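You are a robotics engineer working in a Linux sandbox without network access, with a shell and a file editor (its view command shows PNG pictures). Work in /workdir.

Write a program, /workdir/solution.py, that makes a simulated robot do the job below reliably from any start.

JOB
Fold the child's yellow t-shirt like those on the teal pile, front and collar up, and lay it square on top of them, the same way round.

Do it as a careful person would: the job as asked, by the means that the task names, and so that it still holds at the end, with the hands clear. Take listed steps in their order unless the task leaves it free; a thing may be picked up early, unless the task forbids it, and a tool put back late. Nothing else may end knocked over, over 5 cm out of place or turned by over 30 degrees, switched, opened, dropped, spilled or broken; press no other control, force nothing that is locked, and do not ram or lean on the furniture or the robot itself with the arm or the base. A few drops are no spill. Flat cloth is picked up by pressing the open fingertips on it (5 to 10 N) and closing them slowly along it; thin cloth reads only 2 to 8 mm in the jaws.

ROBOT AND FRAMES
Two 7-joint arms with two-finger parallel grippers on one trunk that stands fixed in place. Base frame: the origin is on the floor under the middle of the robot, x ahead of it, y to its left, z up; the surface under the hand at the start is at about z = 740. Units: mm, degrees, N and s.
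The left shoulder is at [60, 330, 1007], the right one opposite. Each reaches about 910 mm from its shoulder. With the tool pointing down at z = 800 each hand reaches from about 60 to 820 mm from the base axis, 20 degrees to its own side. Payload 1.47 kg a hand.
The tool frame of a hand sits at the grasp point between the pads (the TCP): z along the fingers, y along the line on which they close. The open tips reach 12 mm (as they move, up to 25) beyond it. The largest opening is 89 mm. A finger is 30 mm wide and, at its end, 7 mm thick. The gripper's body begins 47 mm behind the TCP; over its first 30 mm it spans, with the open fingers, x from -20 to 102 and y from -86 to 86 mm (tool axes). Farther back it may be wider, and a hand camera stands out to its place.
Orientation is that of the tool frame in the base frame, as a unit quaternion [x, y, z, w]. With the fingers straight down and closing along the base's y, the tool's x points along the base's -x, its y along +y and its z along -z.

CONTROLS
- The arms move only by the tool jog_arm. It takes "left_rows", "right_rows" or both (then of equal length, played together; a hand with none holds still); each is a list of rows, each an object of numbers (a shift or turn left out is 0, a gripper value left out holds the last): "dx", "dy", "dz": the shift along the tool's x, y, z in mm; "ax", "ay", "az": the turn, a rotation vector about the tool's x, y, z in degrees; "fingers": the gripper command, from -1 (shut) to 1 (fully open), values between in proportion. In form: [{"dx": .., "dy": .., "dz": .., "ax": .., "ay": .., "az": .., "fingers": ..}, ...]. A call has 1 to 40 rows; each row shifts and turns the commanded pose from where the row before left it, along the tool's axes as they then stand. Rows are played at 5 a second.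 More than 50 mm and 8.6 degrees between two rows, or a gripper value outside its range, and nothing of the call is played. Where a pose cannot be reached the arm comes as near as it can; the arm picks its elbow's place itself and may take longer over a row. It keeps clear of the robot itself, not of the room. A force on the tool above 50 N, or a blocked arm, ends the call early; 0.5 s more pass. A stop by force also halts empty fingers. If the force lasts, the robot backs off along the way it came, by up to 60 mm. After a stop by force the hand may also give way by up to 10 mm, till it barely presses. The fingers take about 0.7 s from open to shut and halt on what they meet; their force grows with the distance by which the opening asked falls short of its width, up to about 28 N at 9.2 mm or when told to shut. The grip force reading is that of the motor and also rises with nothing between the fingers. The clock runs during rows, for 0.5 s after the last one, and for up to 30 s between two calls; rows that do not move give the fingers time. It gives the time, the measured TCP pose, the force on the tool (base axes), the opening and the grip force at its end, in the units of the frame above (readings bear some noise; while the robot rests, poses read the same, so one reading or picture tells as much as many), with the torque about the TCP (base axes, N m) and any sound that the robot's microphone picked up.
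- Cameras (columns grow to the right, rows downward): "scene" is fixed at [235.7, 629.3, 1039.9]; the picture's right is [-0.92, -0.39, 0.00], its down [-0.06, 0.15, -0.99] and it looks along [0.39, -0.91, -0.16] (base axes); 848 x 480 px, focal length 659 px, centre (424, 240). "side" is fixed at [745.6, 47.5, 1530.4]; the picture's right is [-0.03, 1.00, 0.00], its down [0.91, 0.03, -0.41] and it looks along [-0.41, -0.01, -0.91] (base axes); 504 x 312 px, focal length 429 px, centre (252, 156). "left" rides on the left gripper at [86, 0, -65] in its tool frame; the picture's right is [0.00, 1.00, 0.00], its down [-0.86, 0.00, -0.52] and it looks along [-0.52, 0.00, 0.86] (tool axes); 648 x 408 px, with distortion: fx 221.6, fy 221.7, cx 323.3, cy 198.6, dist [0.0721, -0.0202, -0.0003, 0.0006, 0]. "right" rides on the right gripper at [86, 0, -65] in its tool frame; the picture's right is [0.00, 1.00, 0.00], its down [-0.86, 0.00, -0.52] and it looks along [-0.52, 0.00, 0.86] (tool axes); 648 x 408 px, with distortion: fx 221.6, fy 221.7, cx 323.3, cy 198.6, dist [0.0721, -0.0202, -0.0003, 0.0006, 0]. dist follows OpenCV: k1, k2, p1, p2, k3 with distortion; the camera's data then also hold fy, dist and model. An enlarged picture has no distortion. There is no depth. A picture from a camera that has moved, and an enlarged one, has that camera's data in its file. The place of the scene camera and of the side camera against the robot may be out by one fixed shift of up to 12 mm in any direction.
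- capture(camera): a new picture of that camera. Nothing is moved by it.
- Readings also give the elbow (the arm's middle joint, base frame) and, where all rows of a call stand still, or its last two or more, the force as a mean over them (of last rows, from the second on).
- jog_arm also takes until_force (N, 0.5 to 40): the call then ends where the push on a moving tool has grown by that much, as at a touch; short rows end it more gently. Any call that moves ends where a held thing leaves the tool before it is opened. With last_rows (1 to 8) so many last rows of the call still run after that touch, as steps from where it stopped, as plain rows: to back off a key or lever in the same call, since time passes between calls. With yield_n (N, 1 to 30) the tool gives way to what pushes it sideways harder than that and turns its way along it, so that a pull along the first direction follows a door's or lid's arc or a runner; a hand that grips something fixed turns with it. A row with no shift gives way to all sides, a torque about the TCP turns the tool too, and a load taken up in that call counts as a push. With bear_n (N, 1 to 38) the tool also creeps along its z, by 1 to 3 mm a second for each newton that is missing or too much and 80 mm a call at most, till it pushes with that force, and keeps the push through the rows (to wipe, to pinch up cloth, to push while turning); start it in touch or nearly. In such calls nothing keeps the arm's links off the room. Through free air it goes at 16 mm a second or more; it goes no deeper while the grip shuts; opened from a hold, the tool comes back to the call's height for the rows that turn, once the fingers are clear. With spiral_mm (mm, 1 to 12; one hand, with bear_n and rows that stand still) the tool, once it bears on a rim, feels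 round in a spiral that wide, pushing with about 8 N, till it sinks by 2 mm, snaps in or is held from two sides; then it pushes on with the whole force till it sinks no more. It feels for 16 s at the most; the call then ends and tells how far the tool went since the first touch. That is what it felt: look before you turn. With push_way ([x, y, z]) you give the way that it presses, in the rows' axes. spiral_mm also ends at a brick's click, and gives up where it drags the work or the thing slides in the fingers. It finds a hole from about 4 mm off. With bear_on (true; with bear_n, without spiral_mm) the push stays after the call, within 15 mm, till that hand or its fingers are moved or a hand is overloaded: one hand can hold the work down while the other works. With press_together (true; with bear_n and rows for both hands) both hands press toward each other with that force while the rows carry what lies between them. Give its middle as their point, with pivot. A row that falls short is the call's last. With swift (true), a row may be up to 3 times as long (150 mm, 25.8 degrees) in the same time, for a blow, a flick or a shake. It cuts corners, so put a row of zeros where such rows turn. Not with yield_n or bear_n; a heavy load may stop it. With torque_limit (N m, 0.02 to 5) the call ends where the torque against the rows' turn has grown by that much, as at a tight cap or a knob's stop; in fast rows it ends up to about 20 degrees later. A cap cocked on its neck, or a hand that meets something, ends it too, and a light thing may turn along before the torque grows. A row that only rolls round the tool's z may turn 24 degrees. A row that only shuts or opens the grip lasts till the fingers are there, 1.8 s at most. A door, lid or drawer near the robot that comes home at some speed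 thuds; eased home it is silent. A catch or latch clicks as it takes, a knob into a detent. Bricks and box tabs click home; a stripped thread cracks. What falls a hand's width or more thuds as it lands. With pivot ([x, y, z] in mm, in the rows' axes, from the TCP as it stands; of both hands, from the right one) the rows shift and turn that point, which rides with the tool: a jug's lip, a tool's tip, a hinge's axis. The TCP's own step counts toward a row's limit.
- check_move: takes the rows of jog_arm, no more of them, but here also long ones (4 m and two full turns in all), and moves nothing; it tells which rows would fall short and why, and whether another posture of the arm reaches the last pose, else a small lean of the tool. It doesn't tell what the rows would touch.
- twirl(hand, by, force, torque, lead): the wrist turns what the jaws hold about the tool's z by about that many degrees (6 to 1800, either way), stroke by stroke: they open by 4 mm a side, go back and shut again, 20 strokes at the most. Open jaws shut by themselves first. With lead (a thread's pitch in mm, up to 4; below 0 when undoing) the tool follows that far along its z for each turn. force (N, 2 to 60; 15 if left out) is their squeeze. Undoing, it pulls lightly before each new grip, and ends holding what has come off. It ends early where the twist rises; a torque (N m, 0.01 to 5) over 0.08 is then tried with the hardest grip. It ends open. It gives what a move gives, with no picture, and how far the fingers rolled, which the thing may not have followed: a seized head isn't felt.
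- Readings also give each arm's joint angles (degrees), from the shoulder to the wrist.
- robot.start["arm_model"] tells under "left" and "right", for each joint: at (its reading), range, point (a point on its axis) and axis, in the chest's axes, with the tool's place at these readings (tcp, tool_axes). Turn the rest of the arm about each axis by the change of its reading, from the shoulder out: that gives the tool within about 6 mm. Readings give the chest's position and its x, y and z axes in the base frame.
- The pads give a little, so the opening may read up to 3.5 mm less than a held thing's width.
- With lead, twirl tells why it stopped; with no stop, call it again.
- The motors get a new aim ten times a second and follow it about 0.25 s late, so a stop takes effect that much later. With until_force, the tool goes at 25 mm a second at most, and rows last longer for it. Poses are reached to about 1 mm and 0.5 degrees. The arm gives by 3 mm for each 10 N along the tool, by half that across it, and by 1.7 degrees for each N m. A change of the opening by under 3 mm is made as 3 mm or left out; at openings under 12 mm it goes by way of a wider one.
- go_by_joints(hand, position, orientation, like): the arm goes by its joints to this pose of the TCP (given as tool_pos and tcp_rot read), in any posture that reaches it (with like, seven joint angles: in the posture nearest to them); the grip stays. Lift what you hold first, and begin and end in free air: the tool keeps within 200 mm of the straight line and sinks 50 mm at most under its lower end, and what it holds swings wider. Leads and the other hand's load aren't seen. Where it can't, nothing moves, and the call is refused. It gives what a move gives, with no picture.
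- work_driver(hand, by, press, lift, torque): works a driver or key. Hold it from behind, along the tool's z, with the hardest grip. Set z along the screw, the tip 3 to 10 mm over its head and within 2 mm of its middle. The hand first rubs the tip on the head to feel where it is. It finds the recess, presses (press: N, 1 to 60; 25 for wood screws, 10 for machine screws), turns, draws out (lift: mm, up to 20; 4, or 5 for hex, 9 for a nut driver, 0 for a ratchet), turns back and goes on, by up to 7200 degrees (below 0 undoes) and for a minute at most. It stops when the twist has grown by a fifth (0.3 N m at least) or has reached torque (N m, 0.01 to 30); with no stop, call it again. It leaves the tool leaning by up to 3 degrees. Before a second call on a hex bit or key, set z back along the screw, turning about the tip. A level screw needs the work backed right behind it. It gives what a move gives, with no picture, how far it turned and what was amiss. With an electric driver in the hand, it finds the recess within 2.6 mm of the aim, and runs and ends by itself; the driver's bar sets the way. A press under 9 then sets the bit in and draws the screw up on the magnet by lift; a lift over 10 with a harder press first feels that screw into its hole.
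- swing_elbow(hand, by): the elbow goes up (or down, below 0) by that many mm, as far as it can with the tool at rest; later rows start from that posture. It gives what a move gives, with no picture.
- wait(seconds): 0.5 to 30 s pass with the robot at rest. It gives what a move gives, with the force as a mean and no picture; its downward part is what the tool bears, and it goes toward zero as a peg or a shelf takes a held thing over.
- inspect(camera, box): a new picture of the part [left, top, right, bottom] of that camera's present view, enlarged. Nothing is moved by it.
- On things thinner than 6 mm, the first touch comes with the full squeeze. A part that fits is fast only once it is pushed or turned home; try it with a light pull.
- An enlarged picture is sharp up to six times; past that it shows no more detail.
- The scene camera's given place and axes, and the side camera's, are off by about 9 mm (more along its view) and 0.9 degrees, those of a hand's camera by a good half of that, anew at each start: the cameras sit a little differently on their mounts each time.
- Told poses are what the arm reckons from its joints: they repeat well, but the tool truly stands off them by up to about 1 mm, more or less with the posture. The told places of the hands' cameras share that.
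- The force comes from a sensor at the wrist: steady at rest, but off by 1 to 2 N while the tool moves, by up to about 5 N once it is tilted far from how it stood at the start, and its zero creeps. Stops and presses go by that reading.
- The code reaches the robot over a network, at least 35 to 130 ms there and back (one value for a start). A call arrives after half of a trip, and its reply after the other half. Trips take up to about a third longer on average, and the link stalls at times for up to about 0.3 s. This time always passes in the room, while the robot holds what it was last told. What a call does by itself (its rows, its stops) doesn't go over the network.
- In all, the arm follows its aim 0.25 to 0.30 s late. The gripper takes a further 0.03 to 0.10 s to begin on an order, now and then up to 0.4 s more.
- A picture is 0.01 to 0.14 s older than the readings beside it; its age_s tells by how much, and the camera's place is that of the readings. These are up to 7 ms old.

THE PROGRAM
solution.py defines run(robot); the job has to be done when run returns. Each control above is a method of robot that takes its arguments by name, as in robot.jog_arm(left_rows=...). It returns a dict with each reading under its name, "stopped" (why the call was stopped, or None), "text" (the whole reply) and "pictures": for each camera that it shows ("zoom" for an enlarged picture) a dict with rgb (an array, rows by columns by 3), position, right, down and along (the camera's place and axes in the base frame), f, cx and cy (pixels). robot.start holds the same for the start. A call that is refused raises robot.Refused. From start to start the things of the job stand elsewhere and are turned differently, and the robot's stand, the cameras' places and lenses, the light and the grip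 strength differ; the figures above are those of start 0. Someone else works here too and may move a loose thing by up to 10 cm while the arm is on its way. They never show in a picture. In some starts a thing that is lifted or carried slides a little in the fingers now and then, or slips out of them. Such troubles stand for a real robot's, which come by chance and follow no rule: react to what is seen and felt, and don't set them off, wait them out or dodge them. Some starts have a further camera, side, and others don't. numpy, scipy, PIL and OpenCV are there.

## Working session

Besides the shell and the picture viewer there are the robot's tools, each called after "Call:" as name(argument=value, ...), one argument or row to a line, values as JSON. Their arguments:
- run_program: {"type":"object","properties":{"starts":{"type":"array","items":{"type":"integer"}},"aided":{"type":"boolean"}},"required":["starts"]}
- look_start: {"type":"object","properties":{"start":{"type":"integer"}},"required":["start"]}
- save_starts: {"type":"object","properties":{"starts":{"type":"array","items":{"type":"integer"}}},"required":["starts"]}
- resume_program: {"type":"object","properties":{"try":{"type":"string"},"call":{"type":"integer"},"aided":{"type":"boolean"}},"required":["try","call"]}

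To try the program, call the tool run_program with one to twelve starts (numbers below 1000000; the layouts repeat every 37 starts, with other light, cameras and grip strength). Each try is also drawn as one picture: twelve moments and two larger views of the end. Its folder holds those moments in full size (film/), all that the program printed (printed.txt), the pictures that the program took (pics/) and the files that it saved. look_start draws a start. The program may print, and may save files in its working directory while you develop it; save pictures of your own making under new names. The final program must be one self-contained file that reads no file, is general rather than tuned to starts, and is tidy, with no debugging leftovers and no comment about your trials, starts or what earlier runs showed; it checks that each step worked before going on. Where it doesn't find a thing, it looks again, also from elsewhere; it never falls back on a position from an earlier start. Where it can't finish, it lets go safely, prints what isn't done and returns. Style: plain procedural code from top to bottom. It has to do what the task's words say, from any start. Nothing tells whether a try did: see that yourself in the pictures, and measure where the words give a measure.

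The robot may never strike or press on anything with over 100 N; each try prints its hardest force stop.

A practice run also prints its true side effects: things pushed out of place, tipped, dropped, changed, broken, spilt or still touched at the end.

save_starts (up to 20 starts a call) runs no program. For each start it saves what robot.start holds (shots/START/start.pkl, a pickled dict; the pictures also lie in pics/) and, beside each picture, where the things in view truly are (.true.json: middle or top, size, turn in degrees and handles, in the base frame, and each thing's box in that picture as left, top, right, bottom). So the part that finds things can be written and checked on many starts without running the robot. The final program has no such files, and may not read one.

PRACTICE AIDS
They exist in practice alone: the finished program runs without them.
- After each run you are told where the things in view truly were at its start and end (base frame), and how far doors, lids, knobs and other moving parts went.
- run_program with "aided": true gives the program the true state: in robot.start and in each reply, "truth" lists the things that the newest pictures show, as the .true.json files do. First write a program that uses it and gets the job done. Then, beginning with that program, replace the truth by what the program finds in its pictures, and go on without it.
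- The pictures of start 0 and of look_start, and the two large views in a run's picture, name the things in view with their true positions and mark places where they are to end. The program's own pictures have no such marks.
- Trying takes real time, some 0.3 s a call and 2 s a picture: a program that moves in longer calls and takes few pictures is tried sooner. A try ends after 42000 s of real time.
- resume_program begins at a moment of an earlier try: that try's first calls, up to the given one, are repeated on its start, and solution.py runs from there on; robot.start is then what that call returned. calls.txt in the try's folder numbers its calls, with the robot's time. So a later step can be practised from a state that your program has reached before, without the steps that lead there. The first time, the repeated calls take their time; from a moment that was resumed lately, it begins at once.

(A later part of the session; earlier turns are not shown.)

```bash
cd /workdir && cat src/c_hands.py
```

```text
# ---------------------------------------------------------------- looking round

def lookout(hand):
    return {"at": np.array([S["near"] + 135, S["line"] + SIDE[hand] * 150]), "up": 390.0,
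            "yaw": 0.0, "lean": np.zeros(2), "gap": OPEN}


def withdraw(hands=HANDS):
    """Raise the empty hands to where their cameras overlook the work, and undo any twist in the arms."""
    ways = {}
    for hand in hands:
        pose, goal = S["pose"][hand], lookout(hand)
        ways[hand] = [within_reach(hand, pose["at"], max(pose["up"], 110), pose["lean"]),
                      dict(goal, yaw=pose["yaw"] - np.clip(pose["yaw"], -40, 40)), goal]
    arrived = move(ways)
    for hand in hands:
        inward = -SIDE[hand] * bearing(lookout(hand)["at"] - SHOULDER[hand])
        if not arrived or abs(reading(hand, "joint angles")[0] - inward) > 25:
            reset_posture(hand, lookout(hand))


def look():
    """Survey the table; if the shirt is not wholly in view, from further places as well."""
    withdraw()
    cameras = [shoot(hand) for hand in HANDS]
    view = survey(cameras)
    for shift in ([-50, 130], [150, 0]):
        if view is not None and not view["cut off"]:
            break
        move({hand: [{"at": lookout(hand)["at"] + np.array(shift) * [1, SIDE[hand]], "yaw": SIDE[hand] * 15}]
              for hand in HANDS})
        cameras += [shoot(hand) for hand in HANDS]
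        view = survey(cameras)
        withdraw()
    if view is None:
        raise Setback("the shirt is not in view")
    return view


def from_above(find, places):
    """What `find` makes of a picture from straight above it, looking over these places in turn."""
    for place in places:
        for _ in range(3):
            over = within_reach("right", place - [0, 50], 330, np.array([0.0, 20.0]))
            move({"right": [dict(over, yaw=-90, gap=OPEN)]})
            found = find(shoot("right"), place)
            if found is None:
                break
            if np.linalg.norm(found["middle"] - place) < 50:
                return found
            place = found["middle"]
    raise Setback("nothing like it is in view")


def find_pile():
    last = [S["pile"]["middle"]] if "pile" in S else []
    S["pile"] = from_above(pile_in, last + [np.array([S["near"] + 230, y]) for y in (-480, -250, -20)])
    return S["pile"]


def find_packet():
    """The folded shirt as seen from straight above."""
    seen = look()["outline"]
    return from_above(packet_in, [(seen.min(0) + seen.max(0)) / 2, S["pile"]["middle"]])


def gauge(hand, view):
    """On a bare spot of the table, measure the hand's camera mount and the table's height."""
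    room = ndimage.distance_transform_edt(view["wood"]) * CELL
    wanted = np.array([S["near"] + 120, view["outline"][:, 1].mean() + SIDE[hand] * 210])
    merit = np.minimum(room, 100) - 0.15 * np.linalg.norm(map_points() - wanted, axis=-1)
    spot = map_points()[np.unravel_index(merit.argmax(), merit.shape)]
    move({hand: [{"at": spot, "up": 170, "yaw": SIDE[hand] * 10}, {"up": 110}]})
    colour, seen = sample(shoot(hand), patch(spot, heading(10), np.arange(-25.0, 26), np.arange(-60.0, 61)), 0.0)
    mounted = touched = False
    if (shirt_score(hand, colour)[seen] < 0).mean() > 0.9:
        move({hand: [{"up": 18}]})
        mounted = measure_mount(hand)
        move({hand: [{"up": 14, "gap": 30, "rows": 3}]})
        touched = not move({hand: [{"up": -15}]}, step=3, until_force=4)
    if touched:
        S["table"][hand] += S["pose"][hand]["up"] + 0.3 * reading(hand, "wrist_force")[2]
        adopt_reading(hand)
    withdraw([hand])
    return mounted and touched


def prepare():
    """Bring the arms into a known posture, gauge both hands, measure the pile and choose where to work."""
    for hand in HANDS:
        reset_posture(hand, lookout(hand))
    view = look()
    S["near"], left_edge = table_edges(view)
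    for hand in HANDS:
        if not gauge(hand, view) and not gauge(hand, look()):
            print(f"The {hand} hand could not be gauged; going on with its nominal figures.")
    pile = find_pile()
    S["size"] = (pile["width"] + 8, pile["length"] + 7)
    S["line"] = max(min(0.0, left_edge - 250), pile["middle"][1] + 400)
    if pile["neck"] < 3:
        print("The collars on the pile do not seem to point away from the robot.")
    return True


# ---------------------------------------------------------------- handling cloth

def pinch(grips, gap, inset, height=10.0, gather=True, outlined=True):
    """Pinch up the cloth's edge; a hand that closes on nothing tries once more, a little farther in.

    A grip gives a point on the edge, the way inward, the wished yaw and perhaps a lean. Where the
    edge is outlined against the table, its place is checked from close by before it is taken.
    With `gather` the inner finger stands still, so that the cloth is not drawn outward. After a
    setback the bite is larger.
    """
    ways, places, hover = {}, {}, height + 55
    gap, inset = gap + 6 * min(S["setbacks"], 2), inset + 4 * min(S["setbacks"], 2)
    for hand, grip in grips.items():
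        place = places[hand] = grip["edge"] + (gap / 2 + inset) * grip["inward"]
        yaw, lean = yaw_for(hand, grip["inward"], place, grip["yaw"]), grip.get("lean", np.zeros(2))
        if abs(yaw) > 225:   # rolled round in rows, the wrist would drag the elbow toward the other arm
            reset_posture(hand, dict(S["pose"][hand], yaw=yaw))
        crosses = len(grips) > 1 and SIDE[hand] * place[1] < -60
        before = (np.array([place[0], 0.0]), hover + 10) if crosses else (place, max(150, hover))
        ways[hand] = [{"yaw": yaw - np.clip(yaw - S["pose"][hand]["yaw"], -40, 40), "lean": np.zeros(2)},
                      dict(within_reach(hand, *before, lean), yaw=yaw, gap=gap), within_reach(hand, place, hover, lean)]
    for deeper in (0, 7):
        if not move(ways):
            raise Setback("the edge is out of reach")
        for hand, grip in grips.items():
            camera = shoot(hand)
            edges = [(-grip["inward"], gap / 2 + inset + deeper)] if outlined else []
            for outward, wanted in edges + grip.get("beside", []):
                distance = edge_distance(camera, places[hand], outward)
                if distance is None or abs(distance - wanted) > 25 + deeper:
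                    raise Setback("the edge is not where it was seen")
                places[hand] = places[hand] + (distance - wanted) * outward
            sideways = abs(unit(places[hand] - SHOULDER[hand]) @ grip["inward"]) < 0.75
            low = within_reach(hand, places[hand], height, grip.get("lean", np.zeros(2)),
                               left_of(grip["inward"]) if sideways else None)
            ways[hand] = [dict(low, up=low["up"] + 10), low]
        if not move(ways):
            raise Setback("something is in the way of the fingers")
        if height > 40:
            move({hand: [{"up": 15}] for hand in grips}, step=5, until_force=5)
        sinking = 5 + int(max(S["pose"][hand]["up"] for hand in grips) / 4)
        move({hand: [{"rows": sinking}, {"at": places[hand] + gather * gap / 2 * grip["inward"], "gap": 0, "rows": 6},
                     {"rows": 2}] for hand, grip in grips.items()}, bear_n=7)
        for hand in grips:
            pose = S["pose"][hand]
            S["refuges"][hand] = [{"at": pose["at"], "up": pose["up"] + 5, "lean": pose["lean"]}]
        grips = {hand: grip for hand, grip in grips.items() if reading(hand, "gripper_width") < 1.0}
        if not grips:
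            return
        ways = {hand: [dict(ways[hand][0], up=ways[hand][0]["up"] + 45), {"gap": gap, "rows": 3}] for hand in grips}
    raise Setback("the fingers closed on nothing")


def holds(hand):
    return S["pose"][hand]["gap"] < 1 and reading(hand, "gripper_width") > 0.3


def carry(ways, **options):
    """Move with cloth in the hands, which has to stay there."""
    for hand, way in ways.items():
        if way[-1].get("up", np.inf) < 75:
            S["refuges"][hand].append(way[-1])
    arrived = move(ways, **options)
    stopped = S["read"]["stopped"] or ""
    if "held thing" in stopped or any(S["pose"][hand]["gap"] < 1 and not holds(hand) for hand in ways):
        raise Setback("the cloth slipped from the fingers")
    if not arrived and not (stopped and "until_force" in options):
        raise Setback("the way is blocked")


def let_go(onward, gap=34.0, sweep=0.0):
    """Open the fingers, drawing them a little onward, and lift them off the cloth."""
    ways = {}
    for hand, way in onward.items():
        pose = S["pose"][hand]
        up = pose["up"] + gap / 2 * np.sin(np.radians(abs(pose["lean"] @ way)))
        ways[hand] = [{"at": pose["at"] + 8 * way, "up": up, "gap": gap, "rows": 3}, {"at": pose["at"] + (12 + sweep) * way, "rows": 2},
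                      within_reach(hand, pose["at"] + (16 + sweep) * way - 0.7 * pose["lean"] @ way * way, up + 40, pose["lean"])]
    move(ways, step=20)


def set_down():
    """Clear the empty hands away and lay what is still held where it came from or was to go, whichever is nearer."""
    holding = [hand for hand in HANDS if holds(hand)]
    for hand in HANDS:
        if hand not in holding:
            if S["pose"][hand]["gap"] < 1:
                let_go({hand: np.zeros(2)})
            withdraw([hand])
    if holding:
        ways, ends = {}, {}
        for hand in holding:
            pose = S["pose"][hand]
            end = ends[hand] = min(S["refuges"][hand], key=lambda place: np.linalg.norm(place["at"] - pose["at"]))
            over = end["up"] + min(40, np.linalg.norm(end["at"] - pose["at"]))
            ways[hand] = [{"up": max(pose["up"], over)}, dict(end, up=over)]
        move(ways, step=25)
        move({hand: [{"up": ends[hand]["up"]}] for hand in holding}, step=5, until_force=5)
        let_go({hand: np.zeros(2) for hand in holding})
        withdraw(holding)


def see_through(step, tries, *arguments):
    """Repeat a step until it finds, on a fresh look, that its work is done."""
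    S["setbacks"] = 0
    for _ in range(tries):
        try:
            if step(*arguments):
                return
            S["setbacks"] = 0
        except (Setback, S["robot"].Refused) as setback:
            print(f"Setback in {step.__name__}: {setback}.")
            S["setbacks"] += 1
            set_down()
    raise Spoilt(f"{step.__name__} did not succeed")


def abreast(middle, half, angle, up, leans=None):
    """Waypoints with the left hand on that bearing from the middle and the right one opposite."""
    across = S["pose"]["left"]["at"] - S["pose"]["right"]["at"]
    turn = (angle - bearing(across) + 180) % 360 - 180
    return {hand: dict(within_reach(hand, middle + SIDE[hand] * half * heading(angle), up, leans[hand] if leans else np.zeros(2)),
                       yaw=S["pose"][hand]["yaw"] + turn) for hand in HANDS}


def in_turn(*stages):
    return {hand: [stage[hand] for stage in stages] for hand in HANDS}


def span():
    """The middle between the hands, half their distance and the left one's bearing from there."""
    left, right = S["pose"]["left"]["at"], S["pose"]["right"]["at"]
    return (left + right) / 2, np.linalg.norm(left - right) / 2, bearing(left - right)


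# ---------------------------------------------------------------- spreading the shirt

def hang_by(ends):
    """Take the shirt by these two points, hang it up and stretch it between the hands."""
    inward = unit(ends[1] - ends[0])
    turn = (270 - bearing(-inward)) % 360 - 180
    pinch({hand: {"edge": end, "inward": SIDE[hand] * inward, "yaw": SIDE[hand] * 180 - turn}
           for hand, end in zip(HANDS, ends)}, gap=30, inset=-8, height=16, gather=False)
    middle, half, angle = span()
    aloft = np.array([S["near"] + 200, S["line"]])
    carry(in_turn(abreast(middle, half, angle, 40), abreast(aloft, min(half, 190), 90, 440)))
    carry(in_turn(abreast(aloft, 270, 90, 440)), step=10, until_force=2.5)


def faces_robot():
    """Whether the hanging shirt turns its print to the robot; the cameras are on the other side."""
    middle, half, angle = span()
    carry(in_turn(abreast(middle, half - 8, angle, 440, {hand: -SIDE[hand] * 28 * heading(angle) for hand in HANDS})))
    down, across = np.meshgrid(np.arange(20.0, 170), np.arange(-60.0, 61), indexing="ij")
    chest = middle + across[..., None] * heading(angle)
    return max(lettering(*sample(shoot(hand), chest, 440 - down)) for hand in HANDS) < 0.125


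def change_hands():
    """Put the hanging shirt down turned by a quarter, and take each of its ends with the other hand."""
    middle = np.array([S["near"] + 235, S["line"]])
    carry(in_turn(abreast(middle, 215, 45, 380), *[abreast(middle + [0, y], 205, 0, up) for y, up in ((80, 330), (-50, 40), (-60, 7))]))
    let_go({hand: SIDE[hand] * heading(0) for hand in HANDS})
    points = outline(largest_blob(opened(look()["cloth"], 12)))
    ends = [points[np.argmax(way * points[:, 0] - 0.3 * np.abs(points[:, 1] - middle[1] + 60))] for way in (-1, 1)]
    hang_by(ends)


def spread(ends, back_up):
    """Stretch the shirt between these two points and draw it out over the table, on its front.

    The shoulders of a shirt taken up from its front hang down on that side and would end up under
    it, so they are stroked open over the table's edge.
    """
    hang_by(sorted(ends, key=lambda point: -point[1]))
    if span()[1] > SLEEVE_REACH - 20 and not faces_robot():
        change_hands()
    half, edge = span()[1] - 5, np.array([S["near"], S["line"]])
    path = [(440, 400), (450, 335), (270, 185)]
    path += [(30, 125), (-45, 110), (-45, 20), (50, 14), (65, 7)] if back_up else [(68, 30), (40, 7)]
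    carry(in_turn(*[abreast(edge + [x, 0], half, 90, up) for x, up in path]), step=40)
    S["tried"] = [S["pose"][hand]["at"] for hand in HANDS]
    let_go({hand: SIDE[hand] * heading(90) for hand in HANDS})


def unfold_collar(hem):
    """Raise the hem till the shoulders, which lie doubled over the back, fall open, and draw the shirt out flat."""
    corners = sorted(hem["corners"], key=lambda corner: -corner[1])
    across = unit(corners[0] - corners[1])
    pinch({hand: {"edge": corner - 18 * SIDE[hand] * across, "inward": hem["axis"], "yaw": SIDE[hand] * 180,
                  "beside": [(SIDE[hand] * across, 18)]} for hand, corner in zip(HANDS, corners)}, gap=28, inset=-4)
    middle, half, angle = span()
    to_fold = (hem["length"] - 20) * hem["axis"]
    path = ((0.05, 60), (0.35, 217), (0.9, 310), (1.09, 310))
    carry(in_turn(*[abreast(middle + share * to_fold, half, angle, up) for share, up in path]), step=30)
    top, end = span()[0], np.array([max(S["near"] + 415, 655), S["line"]])
    path = ((0.25, 270), (0.55, 155), (0.85, 30), (1, 7))
    carry(in_turn(*[abreast(top + share * (end - top), half, 90, up) for share, up in path]), step=35)
    let_go({hand: heading(0) for hand in HANDS})


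def fetch(view, goal):
    """Lift the shirt by its middle with one hand and put it down at the goal."""
    depth = ndimage.distance_transform_edt(view["cloth"])
    middle = map_points()[np.unravel_index(depth.argmax(), depth.shape)]
    hand = "left" if middle[1] > 60 else "right"
    pinch({hand: {"edge": middle - [0, 20], "inward": heading(90), "yaw": 0}},
          gap=40, inset=0, height=120, gather=False, outlined=False)
    goal = goal + [0, SIDE[hand] * 40]
    carry({hand: [within_reach(hand, place, up) for place, up in ((middle, 380), (goal, 330), (goal, 60))]}, step=30)
    let_go({hand: np.zeros(2)}, gap=50)


def flatten():
    """One step toward the shirt lying flat on its front with its hem away from the robot."""
    view = look()
    hem, tried = find_hem(view), S.pop("tried", None)
    back_up = hem is not None and not shows_front(view, hem)
    facing = back_up and hem["axis"][0] < -0.85
    if facing and hem["length"] > SHIRT_LENGTH - 35:
        origin, axis, _ = S["frame"] = centre_line(view, hem)
        in_place = axis[0] < -0.98 and abs(origin[1] - S["line"]) < 70 and 400 < origin[0] - S["near"] < 520
        if in_place and rumple(view, origin, axis) < 1 + 0.25 * max(S["spreads"] - 1, 0):
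            return True
    if S["setbacks"] >= 2:
        S["setbacks"] = 0
        fetch(view, np.array([S["near"] + 270, S["line"]]))
    elif facing and hem["length"] <= SHIRT_LENGTH - 35 and S["lifts"] < (2 if hem["length"] < 340 else 1):
        unfold_collar(hem)
        S["lifts"] += 1
    else:
        ends = ends_to_take(view, hem, None if hem and not back_up and sleeve_tips(view, hem) else tried)
        spread(ends, back_up and np.linalg.norm(ends[0] - ends[1]) > hem["width"] + 50)
        S["spreads"], S["lifts"] = S["spreads"] + 1, 0
    return False
```

```bash
cd /workdir && cat src/d_fold.py; cat dev/wrap.py; cat dev/build.py; cat dev/v0.py; cat dev/v1.py; cat dev/ed.py
```

```text
# ---------------------------------------------------------------- folding

def arch(hand, point, inward, land, rise, lean, toward, clear=0.0, count=6, roll=0.0):
    """Waypoints that turn what the hand holds over the line through that point, rolling the fingers along."""
    start = S["pose"][hand]["at"]
    radius = max((point - start) @ inward, 15)
    return [within_reach(hand, start + radius * (1 - np.cos(angle)) * inward,
                         (rise * radius + clear) * np.sin(angle) + land * min(1, angle + 0.3),
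                         lean - roll * angle / np.pi * inward, toward)
            for angle in np.linspace(0, np.pi, count + 1)[1:]]


def side_by_side(places, inward):
    """Grips for hands that work close together: cameras outward and wrists leaning apart."""
    places = sorted(places, key=lambda place: -place[1])
    across = left_of(inward) * np.sign(inward[0])
    return {hand: {"edge": place, "inward": inward, "yaw": SIDE[hand] * 270, "lean": -SIDE[hand] * APART * across}
            for hand, place in zip(HANDS, places)}


def fold_side(side):
    """Fold onto the back whatever of that side, its sleeve or its hem's corner, lies beyond the fold's line.

    The hand of that side takes the sleeve. It waits halfway till the other arm, which reaches across
    to the hem's corner, is out of its way.
    """
    origin, axis, body = S["frame"]
    along, edges = profile(opened(look()["cloth"], 14), origin, axis)
    if len(along) < SHIRT_LENGTH - 50:
        raise Spoilt("the shirt is bunched up")
    outward, reach, from_hem = side * left_of(axis), side * edges[side], along - along[0]
    if side == 1:
        line = side * np.median(edges[-side][40:230]) + (body + S["size"][0]) / 2 + 4
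    else:
        line = side * np.median(edges[-side][130:360]) + S["size"][0] + 3
    sleeve = np.argmax(np.where(along > along[-1] - 190, reach + 0.1 * along, -np.inf)) - 9
    corner = np.argmax(reach > np.median(reach[(from_hem > 20) & (from_hem < 80)]) - 20) + 20
    own, other = HANDS if outward[1] > 0 else HANDS[::-1]
    leans = {own: -15 * axis, other: np.zeros(2)}
    grips = {hand: {"edge": origin + along[i] * axis + reach[i] * outward, "inward": -outward, "yaw": 0,
                    "lean": leans[hand]} for hand, i in ((own, sleeve), (other, corner)) if reach[i] > line + 14}
    if not grips:
        return True
    pinch(grips, gap=26, inset=3)
    ways = {own: arch(own, origin + line * outward, -outward, 18, 0.7, leans[own], axis, count=8),
            other: arch(other, origin + (line - HEM_IN) * outward, -outward, HEM_LAND, 0.7, leans[other], axis,
                        clear=10, count=5, roll=HEM_ROLL)}
    if other in grips:
        carry({hand: ways[hand][:5] for hand in grips}, step=25)
        let_go({other: -outward}, sweep=HEM_SWEEP)
        carry({other: [within_reach(other, np.array([S["near"] + 330, S["line"] + SIDE[other] * 230]), 150)]})
    if own in grips:
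        carry({own: ways[own][5 * (other in grips):]}, step=35)
        let_go({own: -outward}, sweep=25)
    return False


def fold_in_half():
    """Lay the collar end of the strip over its hem end."""
    view = look()
    strip = box_of(view["cloth"])
    if strip["length"] < SHIRT_LENGTH - 60:
        return True
    if abs(strip["width"] + 7 - S["size"][0]) > 25 or strip["sticks out"] > 25 or strip["axis"][0] < 0.95:
        raise Spoilt("the sides are not folded straight")
    axis = -strip["axis"]
    hem = strip["middle"] - axis * strip["length"] / 2
    along, shoulders = np.arange(200.0, 500), []
    for side in (1, -1):
        start = hem + side * (strip["width"] / 2 - 20) * left_of(axis)
        inside = cut(view["cloth"], patch(start, axis, along, np.zeros(1)))[:, 0] > 0.5
        shoulders.append(start + (along * inside).max() * axis)
    grips = side_by_side(shoulders, -axis)
    pinch(grips, gap=36, inset=0, height=18)
    line = hem + (strip["length"] - S["size"][1] - 26) * axis
    carry({hand: arch(hand, line, -axis, 20, 0.55, grips[hand]["lean"], axis) for hand in HANDS}, step=25)
    let_go({hand: -axis for hand in HANDS}, sweep=45)
    return False


# ---------------------------------------------------------------- the pile

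def slide_pile(k, goal, loaded=False):
    """Push the pile's board along x (k = 0) or y (k = 1) to that place, with the sides of the right fingers."""
    if loaded:
        S["pile"]["middle"] = from_above(packet_in, [S["pile"]["middle"], S["home"]])["middle"]
    else:
        find_pile()
    middle = S["pile"]["middle"]
    distance, way = abs(goal - middle[k]), np.sign(goal - middle[k]) * np.eye(2)[k]
    under_shoulder = way[0] > 0 and middle[1] < SHOULDER["right"][1] + 130
    if distance < 20 or under_shoulder:
        return True
    S.setdefault("home", middle)
    start = middle - way * (BOARD[k] / 2 + 15)
    go({"left": [{"at": np.array([S["near"] + 100, 480])}]})
    go({"right": [{"up": 200}, {"at": start - 28 * way, "yaw": -(-bearing(way) % 360), "gap": 46, "lean": np.zeros(2)},
                  {"up": 110}]})
    go({"right": [{"up": 2}]}, step=5, until_force=6)
    go({"right": [{"at": start + distance * way}]}, step=18)
    S["pile"]["middle"] = middle + distance * way
    go({"right": [{"at": start + (distance - 20) * way, "up": 8}]})
    go({"right": [{"up": 200}]})
    return False


def draw_onto_pile(packet):
    """Take the folded shirt by its fold and draw it over the pile's far edge until it lies on top.

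    If it already lies partly on the pile, it is first lifted clear and lowered beyond that edge.
    """
    pile, axis = S["pile"], packet["axis"]
    fold = packet["middle"] - axis * packet["length"] / 2
    edge = pile["middle"] + pile["axis"] * pile["length"] / 2
    beside = (fold - edge) @ pile["axis"] > 30
    grips = side_by_side([fold + side * (packet["width"] / 2 - 26) * left_of(axis) for side in (1, -1)], axis)
    withdraw()
    pinch(grips, gap=32, inset=3, height=30 if beside else PILE_TOP + 50, outlined=beside)
    leans = {hand: grips[hand]["lean"] for hand in HANDS}
    middle, half, angle = span()
    if beside:
        stages, path = [abreast(middle - 12 * axis, half, angle, PILE_TOP + 5, leans)], [(25, 90)]
    else:
        stages, path = [abreast(middle + 70 * axis, half, angle, PILE_TOP + 190, leans)], [(75, 240), (35, 170)]
    end = 23 - pile["length"]
    path += [(-50, 135), (end + 75, 125), (end + 28, 78), (end + 6, 38), (end, 12)]
    stages += [abreast(edge + x * pile["axis"], half, bearing(pile["axis"]) + 90, PILE_TOP + up, leans) for x, up in path]
    carry(in_turn(*stages), step=16)
    let_go({hand: -pile["axis"] for hand in HANDS}, gap=36)
    move({hand: [within_reach(hand, S["pose"][hand]["at"] + [0, SIDE[hand] * 40], 220, S["pose"][hand]["lean"])]
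          for hand in HANDS})


def lay_on_pile(slack):
    """One step toward the folded shirt lying square on the pile, which is brought to where both hands reach it."""
    packet, pile = find_packet(), S["pile"]
    flaw = flaw_of(packet, 1.4 if "home" in S else slack)
    if flaw:
        raise Spoilt(flaw)
    fold = packet["middle"] - packet["axis"] * packet["length"] / 2
    if packet["loaded"]:
        pile["middle"] = pile_under(packet)
        turn = bearing(packet["axis"]) - bearing(pile["axis"])
        if np.abs(packet["middle"] - pile["middle"]).max() < 17 and abs(turn) < 7:
            return True
    apart = fold[0] - pile["middle"][0] > BOARD[0] / 2 or fold[1] - pile["middle"][1] > BOARD[1]
    if apart and abs(fold[1] - find_pile()["middle"][1]) > 50:
        front = fold[0] - 28 - BOARD[0] / 2
        if front < S["near"] + 55:
            raise Spoilt("there is no room for the pile in front of it")
        if front < S["pile"]["middle"][0]:
            see_through(slide_pile, 4, 0, front)
        see_through(slide_pile, 4, 1, fold[1])
    else:
        draw_onto_pile(packet)
    return False


def clear_pile():
    """Take the shirt off the pile and out of the way of its board."""
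    fetch(look(), np.array([S["near"] + 490, S["line"]]))
    return look()["outline"][:, 0].min() > S["pile"]["middle"][0] + BOARD[0] / 2


def put_pile_back(loaded):
    if "home" in S:
        if not loaded:
            see_through(clear_pile, 4)
        for k in (0, 1):
            see_through(slide_pile, 4, k, S["home"][k], loaded)
        del S["home"]


# ---------------------------------------------------------------- the job

def fold_and_stack(slack):
    """One go at the whole job; tells whether the shirt then lies on the pile."""
    S.update(spreads=0, lifts=0)
    try:
        see_through(flatten, 14)
        see_through(fold_side, 4, 1)
        see_through(fold_side, 4, -1)
        see_through(fold_in_half, 4)
        see_through(lay_on_pile, 6, slack)
    except Spoilt as reason:
        print(f"The shirt has to be spread again: {reason}.")
        return False
    return True


def run(robot):
    S.update(robot=robot, read=dict(robot.start), table={}, mount={}, pose={}, colours={}, refuges={},
             near=240.0, line=0.0)
    for hand in HANDS:
        S["table"][hand], S["mount"][hand], S["pose"][hand] = 740.0, (np.zeros(3), np.zeros(3)), lookout(hand)
        adopt_reading(hand)
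    stacked = False
    try:
        see_through(prepare, 3)
        for slack in (1.0, 1.2, 1.4, 1.4):
            stacked = fold_and_stack(slack)
            put_pile_back(stacked)
            if stacked:
                break
    except Spoilt as reason:
        print(f"Giving up: {reason}.")
    set_down()
    print("The shirt lies folded on the pile." if stacked else "Not done: the shirt does not lie folded on the pile.")
    if "home" in S:
        print("Not done: the pile is not back in its place.")


# ---- dev
import time as _time, builtins as _b, inspect as _i, traceback as _tb
FORCE=0; REJECT=None; APART=12; HEM_IN=4; HEM_LAND=18; HEM_ROLL=0; HEM_SWEEP=0; LIMIT=900; INJECT=[]; _count={}
def _f(x):
    if isinstance(x, dict): return "{" + ", ".join(f"{k}: {_f(v)}" for k, v in x.items() if k not in ("cloth","camera","corners")) + "}"
    if isinstance(x, (list, tuple)): return "[" + ", ".join(_f(v) for v in x) + "]"
    if isinstance(x, np.ndarray) and x.ndim: return "[" + " ".join(_f(float(v)) for v in x.ravel()) + "]"
    if isinstance(x, (float, np.floating, np.ndarray)): return f"{float(x):.3f}" if abs(x) < 1.01 else f"{float(x):.1f}"
    return str(x)
def log(*a):
    with open("log.txt", "a") as f: _b.print(*[_f(x) for x in a], file=f)
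def print(*a):
    _b.print(*a); log("PRINT", *a)
class _Over(BaseException): pass
_call = call
_n = [0]
def _who():
    return [f.function for f in _i.stack(0)[2:12] if f.function not in ("move", "<listcomp>", "<dictcomp>", "<genexpr>", "carry", "go", "_w", "see_through")][:2]
def call(name, **arguments):
    who = _who()
    try:
        r = _call(name, **arguments)
    except S["robot"].Refused as e:
        log("REFUSED", name, e)
        raise
    _n[0] += 1
    R = S["read"]
    if name in ("capture", "inspect"):
        log(f"#{_n[0]} {name} {arguments['camera']} {who} gap", R.get(arguments['camera'] + "_gripper_width"))
    else:
        log(f"#{_n[0]} t={R['clock']} {name} {who}", *[f"{h[0].upper()} {R[h + '_tool_pos']} w{R[h + '_gripper_width']} F{R[h + '_wrist_force']} q{R[h + '_joint angles'][0]:.0f},{R[h + '_joint angles'][2]:.0f}" for h in HANDS if h + "_rows" in arguments or arguments.get("hand") == h], r.get("stopped") or "")
        for l in r["text"].split("\n"):
            if "out of reach" in l or "short by" in l or "clear of" in l or "sound" in l: log("   !!", l[:240])
    t = r.get("truth")
    if t and name == "capture" and arguments["camera"] == "scene":
        for x in (t["things"] if isinstance(t, dict) else t): log("   SCENE", str({k: v for k, v in x.items() if k != "box"})[:420])
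    if t and name == "capture" and arguments["camera"] == "right":
        for x in (t["things"] if isinstance(t, dict) else t):
            if "yellow" in x["name"]: log("   TRUE", x["centre"], x.get("own_corners"), x.get("neck"), x.get("lies_open"), x.get("top_z"))
            elif "from_above" in who: log("   TRUE", x["name"][:11], x["centre"], x["yaw"])
    if R["clock"] > LIMIT: raise _Over
    return r
def _spy(name, after=None, before=None):
    f = globals()[name]
    def _w(*a, **k):
        if before: before(*a, **k)
        r = f(*a, **k)
        if after: after(r, *a, **k)
        return r
    _w.__name__ = name
    globals()[name] = _w
for _k in ("find_hem", "rumple", "centre_line", "pile_in", "packet_in", "flaw_of", "pile_under", "edge_distance", "faces_robot", "ends_to_take", "shows_front"):
    _spy(_k, lambda r, *a, _k=_k, **k: log("=", _k, r))
_spy("box_of", lambda r, *a: log("= strip", r) if _who()[-1:] == ["fold_in_half"] or "fold_in_half" in [f.function for f in _i.stack(0)[:4]] else None)
_spy("gauge", lambda r, hand, view: log("gauge", hand, r, r, S["mount"][hand], S["table"][hand]))
_spy("prepare", lambda r: log("= near", S["near"], S["line"], S["size"]))
for _k in ("spread", "change_hands", "unfold_collar", "fetch", "draw_onto_pile", "set_down"):
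    _spy(_k, before=lambda *a, _k=_k, **k: log("STEP", _k + ("_rock" if _k == "spread" and a[1] else "")))
_spy("pinch", before=lambda grips, **k: log("STEP pinch", _who()[-1:], list(grips)))
_spy("put_pile_back", before=lambda loaded: call("capture", camera="scene"))
_rumple = rumple
def rumple(*a):
    r = _rumple(*a)
    _count["rumple"] = _count.get("rumple", 0) + 1
    return 5 if _count["rumple"] <= FORCE else r
_flaw = flaw_of
def flaw_of(*a):
    _count["flaw"] = _count.get("flaw", 0) + 1
    return _flaw(*a) or ("forced" if REJECT == "packet" and _count["flaw"] == 1 else None)
_half = fold_in_half
def fold_in_half():
    _count["half"] = _count.get("half", 0) + 1
    if REJECT == "strip" and _count["half"] == 1:
        box_of(look()["cloth"]); raise Spoilt("forced")
    return _half()
_carry = carry
def carry(ways, **options):
    """INJECT: (step, which carry of it, waypoints done first, hands that lose the cloth)"""
    step = _i.stack(0)[1].function
    _count[step] = _count.get(step, 0) + 1
    for s, k, n, hands in INJECT:
        if s == step and k == _count[step]:
            for hand, way in ways.items():
                if way[-1].get("up", np.inf) < 75: S["refuges"][hand].append(way[-1])
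            move({h: w[:n] for h, w in ways.items()}, **options)
            log("INJECT", s, k, n, hands)
            move({h: [{"gap": 22, "rows": 2}, {"rows": 3}, {"up": S["pose"][h]["up"] + 30}, {"gap": 0, "rows": 4}] for h in hands})
            raise Setback("injected slip")
    return _carry(ways, **options)
_run = run
def run(robot):
    key = round(robot.start["left_tool_pos"][0] + robot.start["right_tool_pos"][1], 1)
    globals().update(VARIANTS.get(STARTS.get(key), {}))
    log("start", STARTS.get(key), VARIANTS.get(STARTS.get(key)))
    t0 = _time.time()
    try: _run(robot)
    except _Over: print("OVER")
    except Exception: log("CRASH", _tb.format_exc()); raise
    try: call("capture", camera="scene")
    except _Over: pass
    log("wall", _time.time() - t0)

import sys,glob,pickle
src=''.join(open(f).read() for f in sorted(glob.glob('/workdir/src/*.py')))
if len(sys.argv)>1:
    st={}
    for f in glob.glob('/workdir/shots/*/start.pkl'):
        s=pickle.load(open(f,'rb')); st[round(s['left_tool_pos'][0]+s['right_tool_pos'][1],1)]=int(f.split('/')[-2])
    src+=open('/workdir/dev/wrap.py').read()+f'STARTS={st}\nVARIANTS={{}}\n'+open(sys.argv[1]).read()
open('/workdir/solution.py','w').write(src)
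compile(src,'s','exec')

_H=[dict(HEM_ROLL=35,HEM_LAND=12), dict(HEM_SWEEP=25,HEM_LAND=13), dict(HEM_LAND=10,HEM_IN=6)]
_R={13:dict(REJECT="packet"),19:dict(REJECT="packet"),21:dict(REJECT="packet"),25:dict(REJECT="packet"),15:dict(REJECT="packet"),
    14:dict(REJECT="strip"),30:dict(REJECT="strip"),
    20:dict(INJECT=[("draw_onto_pile",1,3,["left"])]),
    23:dict(INJECT=[("spread",1,3,["right"]),("unfold_collar",1,2,["left"])]),
    16:dict(INJECT=[("fold_side",1,3,["right"]),("draw_onto_pile",1,4,["left","right"])]),
    17:dict(INJECT=[("hang_by",2,1,["left","right"])]),
    18:dict(INJECT=[("fold_in_half",1,3,["right"])])}
VARIANTS={s:dict(r,**_H[i%3],APART=(0,6)[i//3%2]) for i,(s,r) in enumerate(_R.items())}
import re
def sub(f,a,b,n=1):
    p='/workdir/src/'+f if '/' not in f else f; s=open(p).read()
    assert s.count(a)>=1,(f,a)
    assert n!=1 or s.count(a)==1,('many',a)
    open(p,'w').write(s.replace(a,b))
def fn(f,name,new):
    p='/workdir/src/'+f; s=open(p).read()
    m=re.search(r'^def '+name+r'\(.*?(?=^\S|\Z)',s[s.index('def '+name+'('):].replace('def '+name+'(','def '+name+'(',1),re.S|re.M) 
    a=s.index('def '+name+'('); b=a+4
    m=re.search(r'^(def |class |# ---)',s[b:],re.M)
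    b=b+m.start() if m else len(s)
    new=new.strip('\n')
    open(p,'w').write(s[:a]+(new+('\n\n\n' if m else '\n') if new else '')+s[b:])
```

```bash
cd /workdir && cat dev/f5.py dev/tline.py; ls runs | tail -14; for r in 016 019; do for d in runs/${r}_start*; do echo -n "$(basename $d): "; grep -h "^= find_hem" $d/log.txt | head -14 | sed -E 's/.*axis: \[([-0-9.]+) .*width: ([0-9.]+), misfit: ([0-9.]+), length: ([0-9.]+).*/[\2 \3 \4]/; s/= find_hem None/-/' | sed -E 's/\.[0-9]+//g' | tr '\n' ' '; echo; done; done
```

```text
# close packet views: f5.py RUN [starts]
import sys;sys.path.insert(0,'/workdir/dev')
from ds import *
np.set_printoptions(precision=0,suppress=True,linewidth=200)
ims=[];labs=[]
run=sys.argv[1]
ds=[f'/workdir/runs/{run}_start{s}' for s in sys.argv[2:]] or sorted(glob.glob(f'/workdir/runs/{run}_start*'),key=lambda d:int(d.split('start')[1]))
ALL=os.environ.get('ALL')
for d in ds:
    txt=open(d+'/log.txt').read(); setup(txt); L=txt.split('\n'); F={l.split()[0]:f for l,f in looks.shots(d)}
    last=None; items=[]
    for i,l in enumerate(L):
        if ' capture right' in l: last=l.split()[0]; li=i
        if l.startswith('= packet_in {'):
            items.append((last,l,[x for x in L[li:i] if 'TRUE' in x]))
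    if not ALL: items=items[:1]+[x for x in items[1:] if 'loaded: True' in x[1]][:1]
    for last,l,tr in items:
        c=cam(F[last]); loaded='loaded: True' in l
        mid=np.array(re.search(r'middle: \[([^\]]*)\]',l).group(1).split(),float)
        ax=np.array(re.search(r'axis: \[([^\]]*)\]',l).group(1).split(),float)
        Ln=float(re.search(r'length: ([\d.]+)',l).group(1)); W=float(re.search(r'width: ([\d.]+)',l).group(1))
        G=patch(mid,np.array([1.,0]),np.arange(150.,-150,-1),np.arange(130.,-130,-1)); im=sample(c,G,16+48*loaded)[0].clip(0,255).astype(np.uint8)
        px=lambda p:(int(130-(p[1]-mid[1])),int(150-(p[0]-mid[0])))
        box=[mid+a*Ln/2*ax+b*W/2*left_of(ax) for a,b in((1,1),(1,-1),(-1,-1),(-1,1))]
        cv2.polylines(im,[np.array([px(p) for p in box])],True,(0,0,255),1)
        m=re.search(r'print: \[([^\]]*)\]',l)
        if m: cv2.circle(im,px(np.array(m.group(1).split(),float)),3,(0,0,0),-1)
        for t in tr:
            if t.split()[1].startswith('['):
                nk=re.findall(r'\]\] (\[[^\]]*\])',t)
                if nk:
                    nk=np.array(eval(nk[0]))[:2]; cv2.circle(im,px(nk),3,(255,0,0),-1)
                    print(d.split('start')[1],last,'LxW',Ln,W,'neck across',round((nk-mid)@left_of(ax)),'along',round((nk-mid)@ax),'print across',m and round((np.array(m.group(1).split(),float)-mid)@left_of(ax)))
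        ims.append(im);labs.append(d.split('start')[1]+' '+last)
util.sheet(ims,'/workdir/view/a.png',6,300,labs)
import sys,re,glob
run=sys.argv[1]
ds=[f'/workdir/runs/{run}_start{s}' for s in sys.argv[2:]] or sorted(glob.glob(f'/workdir/runs/{run}_start*'),key=lambda d:int(d.split('start')[1]))
for d in ds:
    out=[]
    for l in open(d+'/log.txt'):
        l=l.strip()
        if l.startswith('STEP pinch'):
            if 'fold_side' in l or l.count("left")+l.count("right")==2 and False: out.append('side')
        elif l.startswith('STEP'): out.append({'spread':'SPR','spread_rock':'ROCK','unfold_collar':'LIFT','change_hands':'CH','draw_onto_pile':'DRAW'}.get(l[5:],l[5:]))
        elif l.startswith('= find_hem'):
            m=re.search(r'axis: \[(\S+).*length: ([\d.]+)',l); out.append('hem(%.0f%s)'%(float(m.group(2)),'' if float(m.group(1))<-.85 else ' turned') if m else '-')
        elif l.startswith('= rumple'): out.append('r'+l.split()[-1][:4])
        elif l.startswith('= shows_front True'): out.append('FRONT')
        elif l.startswith('= strip') or l.startswith('= packet_in {'):
            m=re.search(r'length: ([\d.]+), width: ([\d.]+), sticks out: (\S+),',l); s='%s%.0fx%.0f'%('p' if 'packet' in l else 's',float(m.group(1)),float(m.group(2)))+('L' if 'loaded: True' in l else '')
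            out.append(s)
        elif l.startswith(('PRINT','INJECT','CRASH','REFUSED')): out.append('<'+l.replace('PRINT ','').replace('The shirt has to be spread again','AGAIN').replace('Setback in ','')[:70]+'>')
        elif "jog_arm ['pinch'" in l and ' w0.0 ' in l: out.append('miss')
        elif "jog_arm ['pinch', 'fold_side']" in l and re.search(r' w\d\.\d ',l): out.append('side'+''.join(re.findall(r' ([LR]) \[',l)))
        elif 'held thing' in l: out.append('SLIP')
        elif 'over 50' in l or 'above 50' in l: out.append('FORCE')
    t=re.findall(r' t=([\d.]+)',open(d+'/log.txt').read())[-1]
    print(d.split('start')[1]+':',' '.join(out),'t='+t)
017_start0
018_start0
019_start13
019_start14
019_start15
019_start16
019_start17
019_start18
019_start19
019_start20
019_start21
019_start23
019_start25
019_start30
016_start0: - [313 1 295] [319 1 424] 
016_start1: - [305 2 299] [307 3 424] [309 2 264] [310 0 429] - - [272 3 432] - 
016_start10: - [304 2 300] [312 1 431] 
016_start11: - [317 2 304] [318 3 427] 
016_start12: - [314 2 290] [309 2 426] [321 2 254] [312 0 427] [246 2 431] 
016_start2: - [306 2 299] [307 3 428] 
016_start3: - [319 2 297] [315 2 432] [315 2 262] [318 0 431] 
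016_start4: - [311 2 300] [317 1 422] 
016_start5: - [320 2 325] [307 2 424] - - - - - - - - - - 
016_start7: - [307 1 290] [309 3 419] 
016_start8: - [314 2 303] [315 2 426] 
016_start9: - [306 2 303] [315 2 435] [311 2 255] [304 0 427] 
019_start13: - [300 3 295] [306 2 428] - - - [278 1 386] [258 1 369] [309 3 267] [313 3 425] - - - - 
019_start14: - [308 2 299] [312 3 430] - - - [246 1 419] [303 2 302] [308 1 418] 
019_start15: - [314 2 304] [314 1 427] - - - [299 2 357] 
019_start16: - [313 2 305] [309 2 428] - - [293 4 327] [297 3 326] [296 4 327] - [321 2 391] [305 1 345] - [318 5 306] [317 4 306] 
019_start17: - - [310 1 302] [319 1 426] 
019_start18: - [305 2 310] [304 1 434] - - [288 2 404] - [307 1 397] [315 0 428] [313 0 378] [318 0 353] [318 1 349] [307 1 325] [306 0 428] 
019_start19: - [315 1 293] [316 3 424] - - [307 8 342] - [270 3 351] - - - [313 4 347] - [325 4 359] 
019_start20: - [314 3 301] [310 1 434] 
019_start21: - [307 2 299] [309 1 416] [250 4 204] - [250 5 190] - - [299 1 338] [327 10 387] [328 9 390] - - [306 1 292] 
019_start23: - - - [291 2 373] [303 0 422] [316 0 331] [311 5 376] [274 2 355] [300 1 414] - [339 1 311] [304 4 387] [316 1 322] [320 1 423] 
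019_start25: - [311 2 298] [306 2 428] - - [296 4 391] [298 1 355] - - - [304 3 308] [300 1 428] [311 2 405] [312 1 312] 
019_start30: - [304 2 293] [308 1 429] - - [249 1 347] [304 1 299] [302 1 426] 
```

```bash
cd /workdir && rm -f view/*.png; python dev/f5.py 019 2>&1 | tail -3; ls view
```

```text
25 #107 LxW 221.0 182.0 neck across -4 along 98 print across -1
30 #211 LxW 237.0 181.0 neck across -5 along 110 print across -5
30 #260 LxW 225.0 203.0 neck across 0 along 108 print across 0
a.png
```

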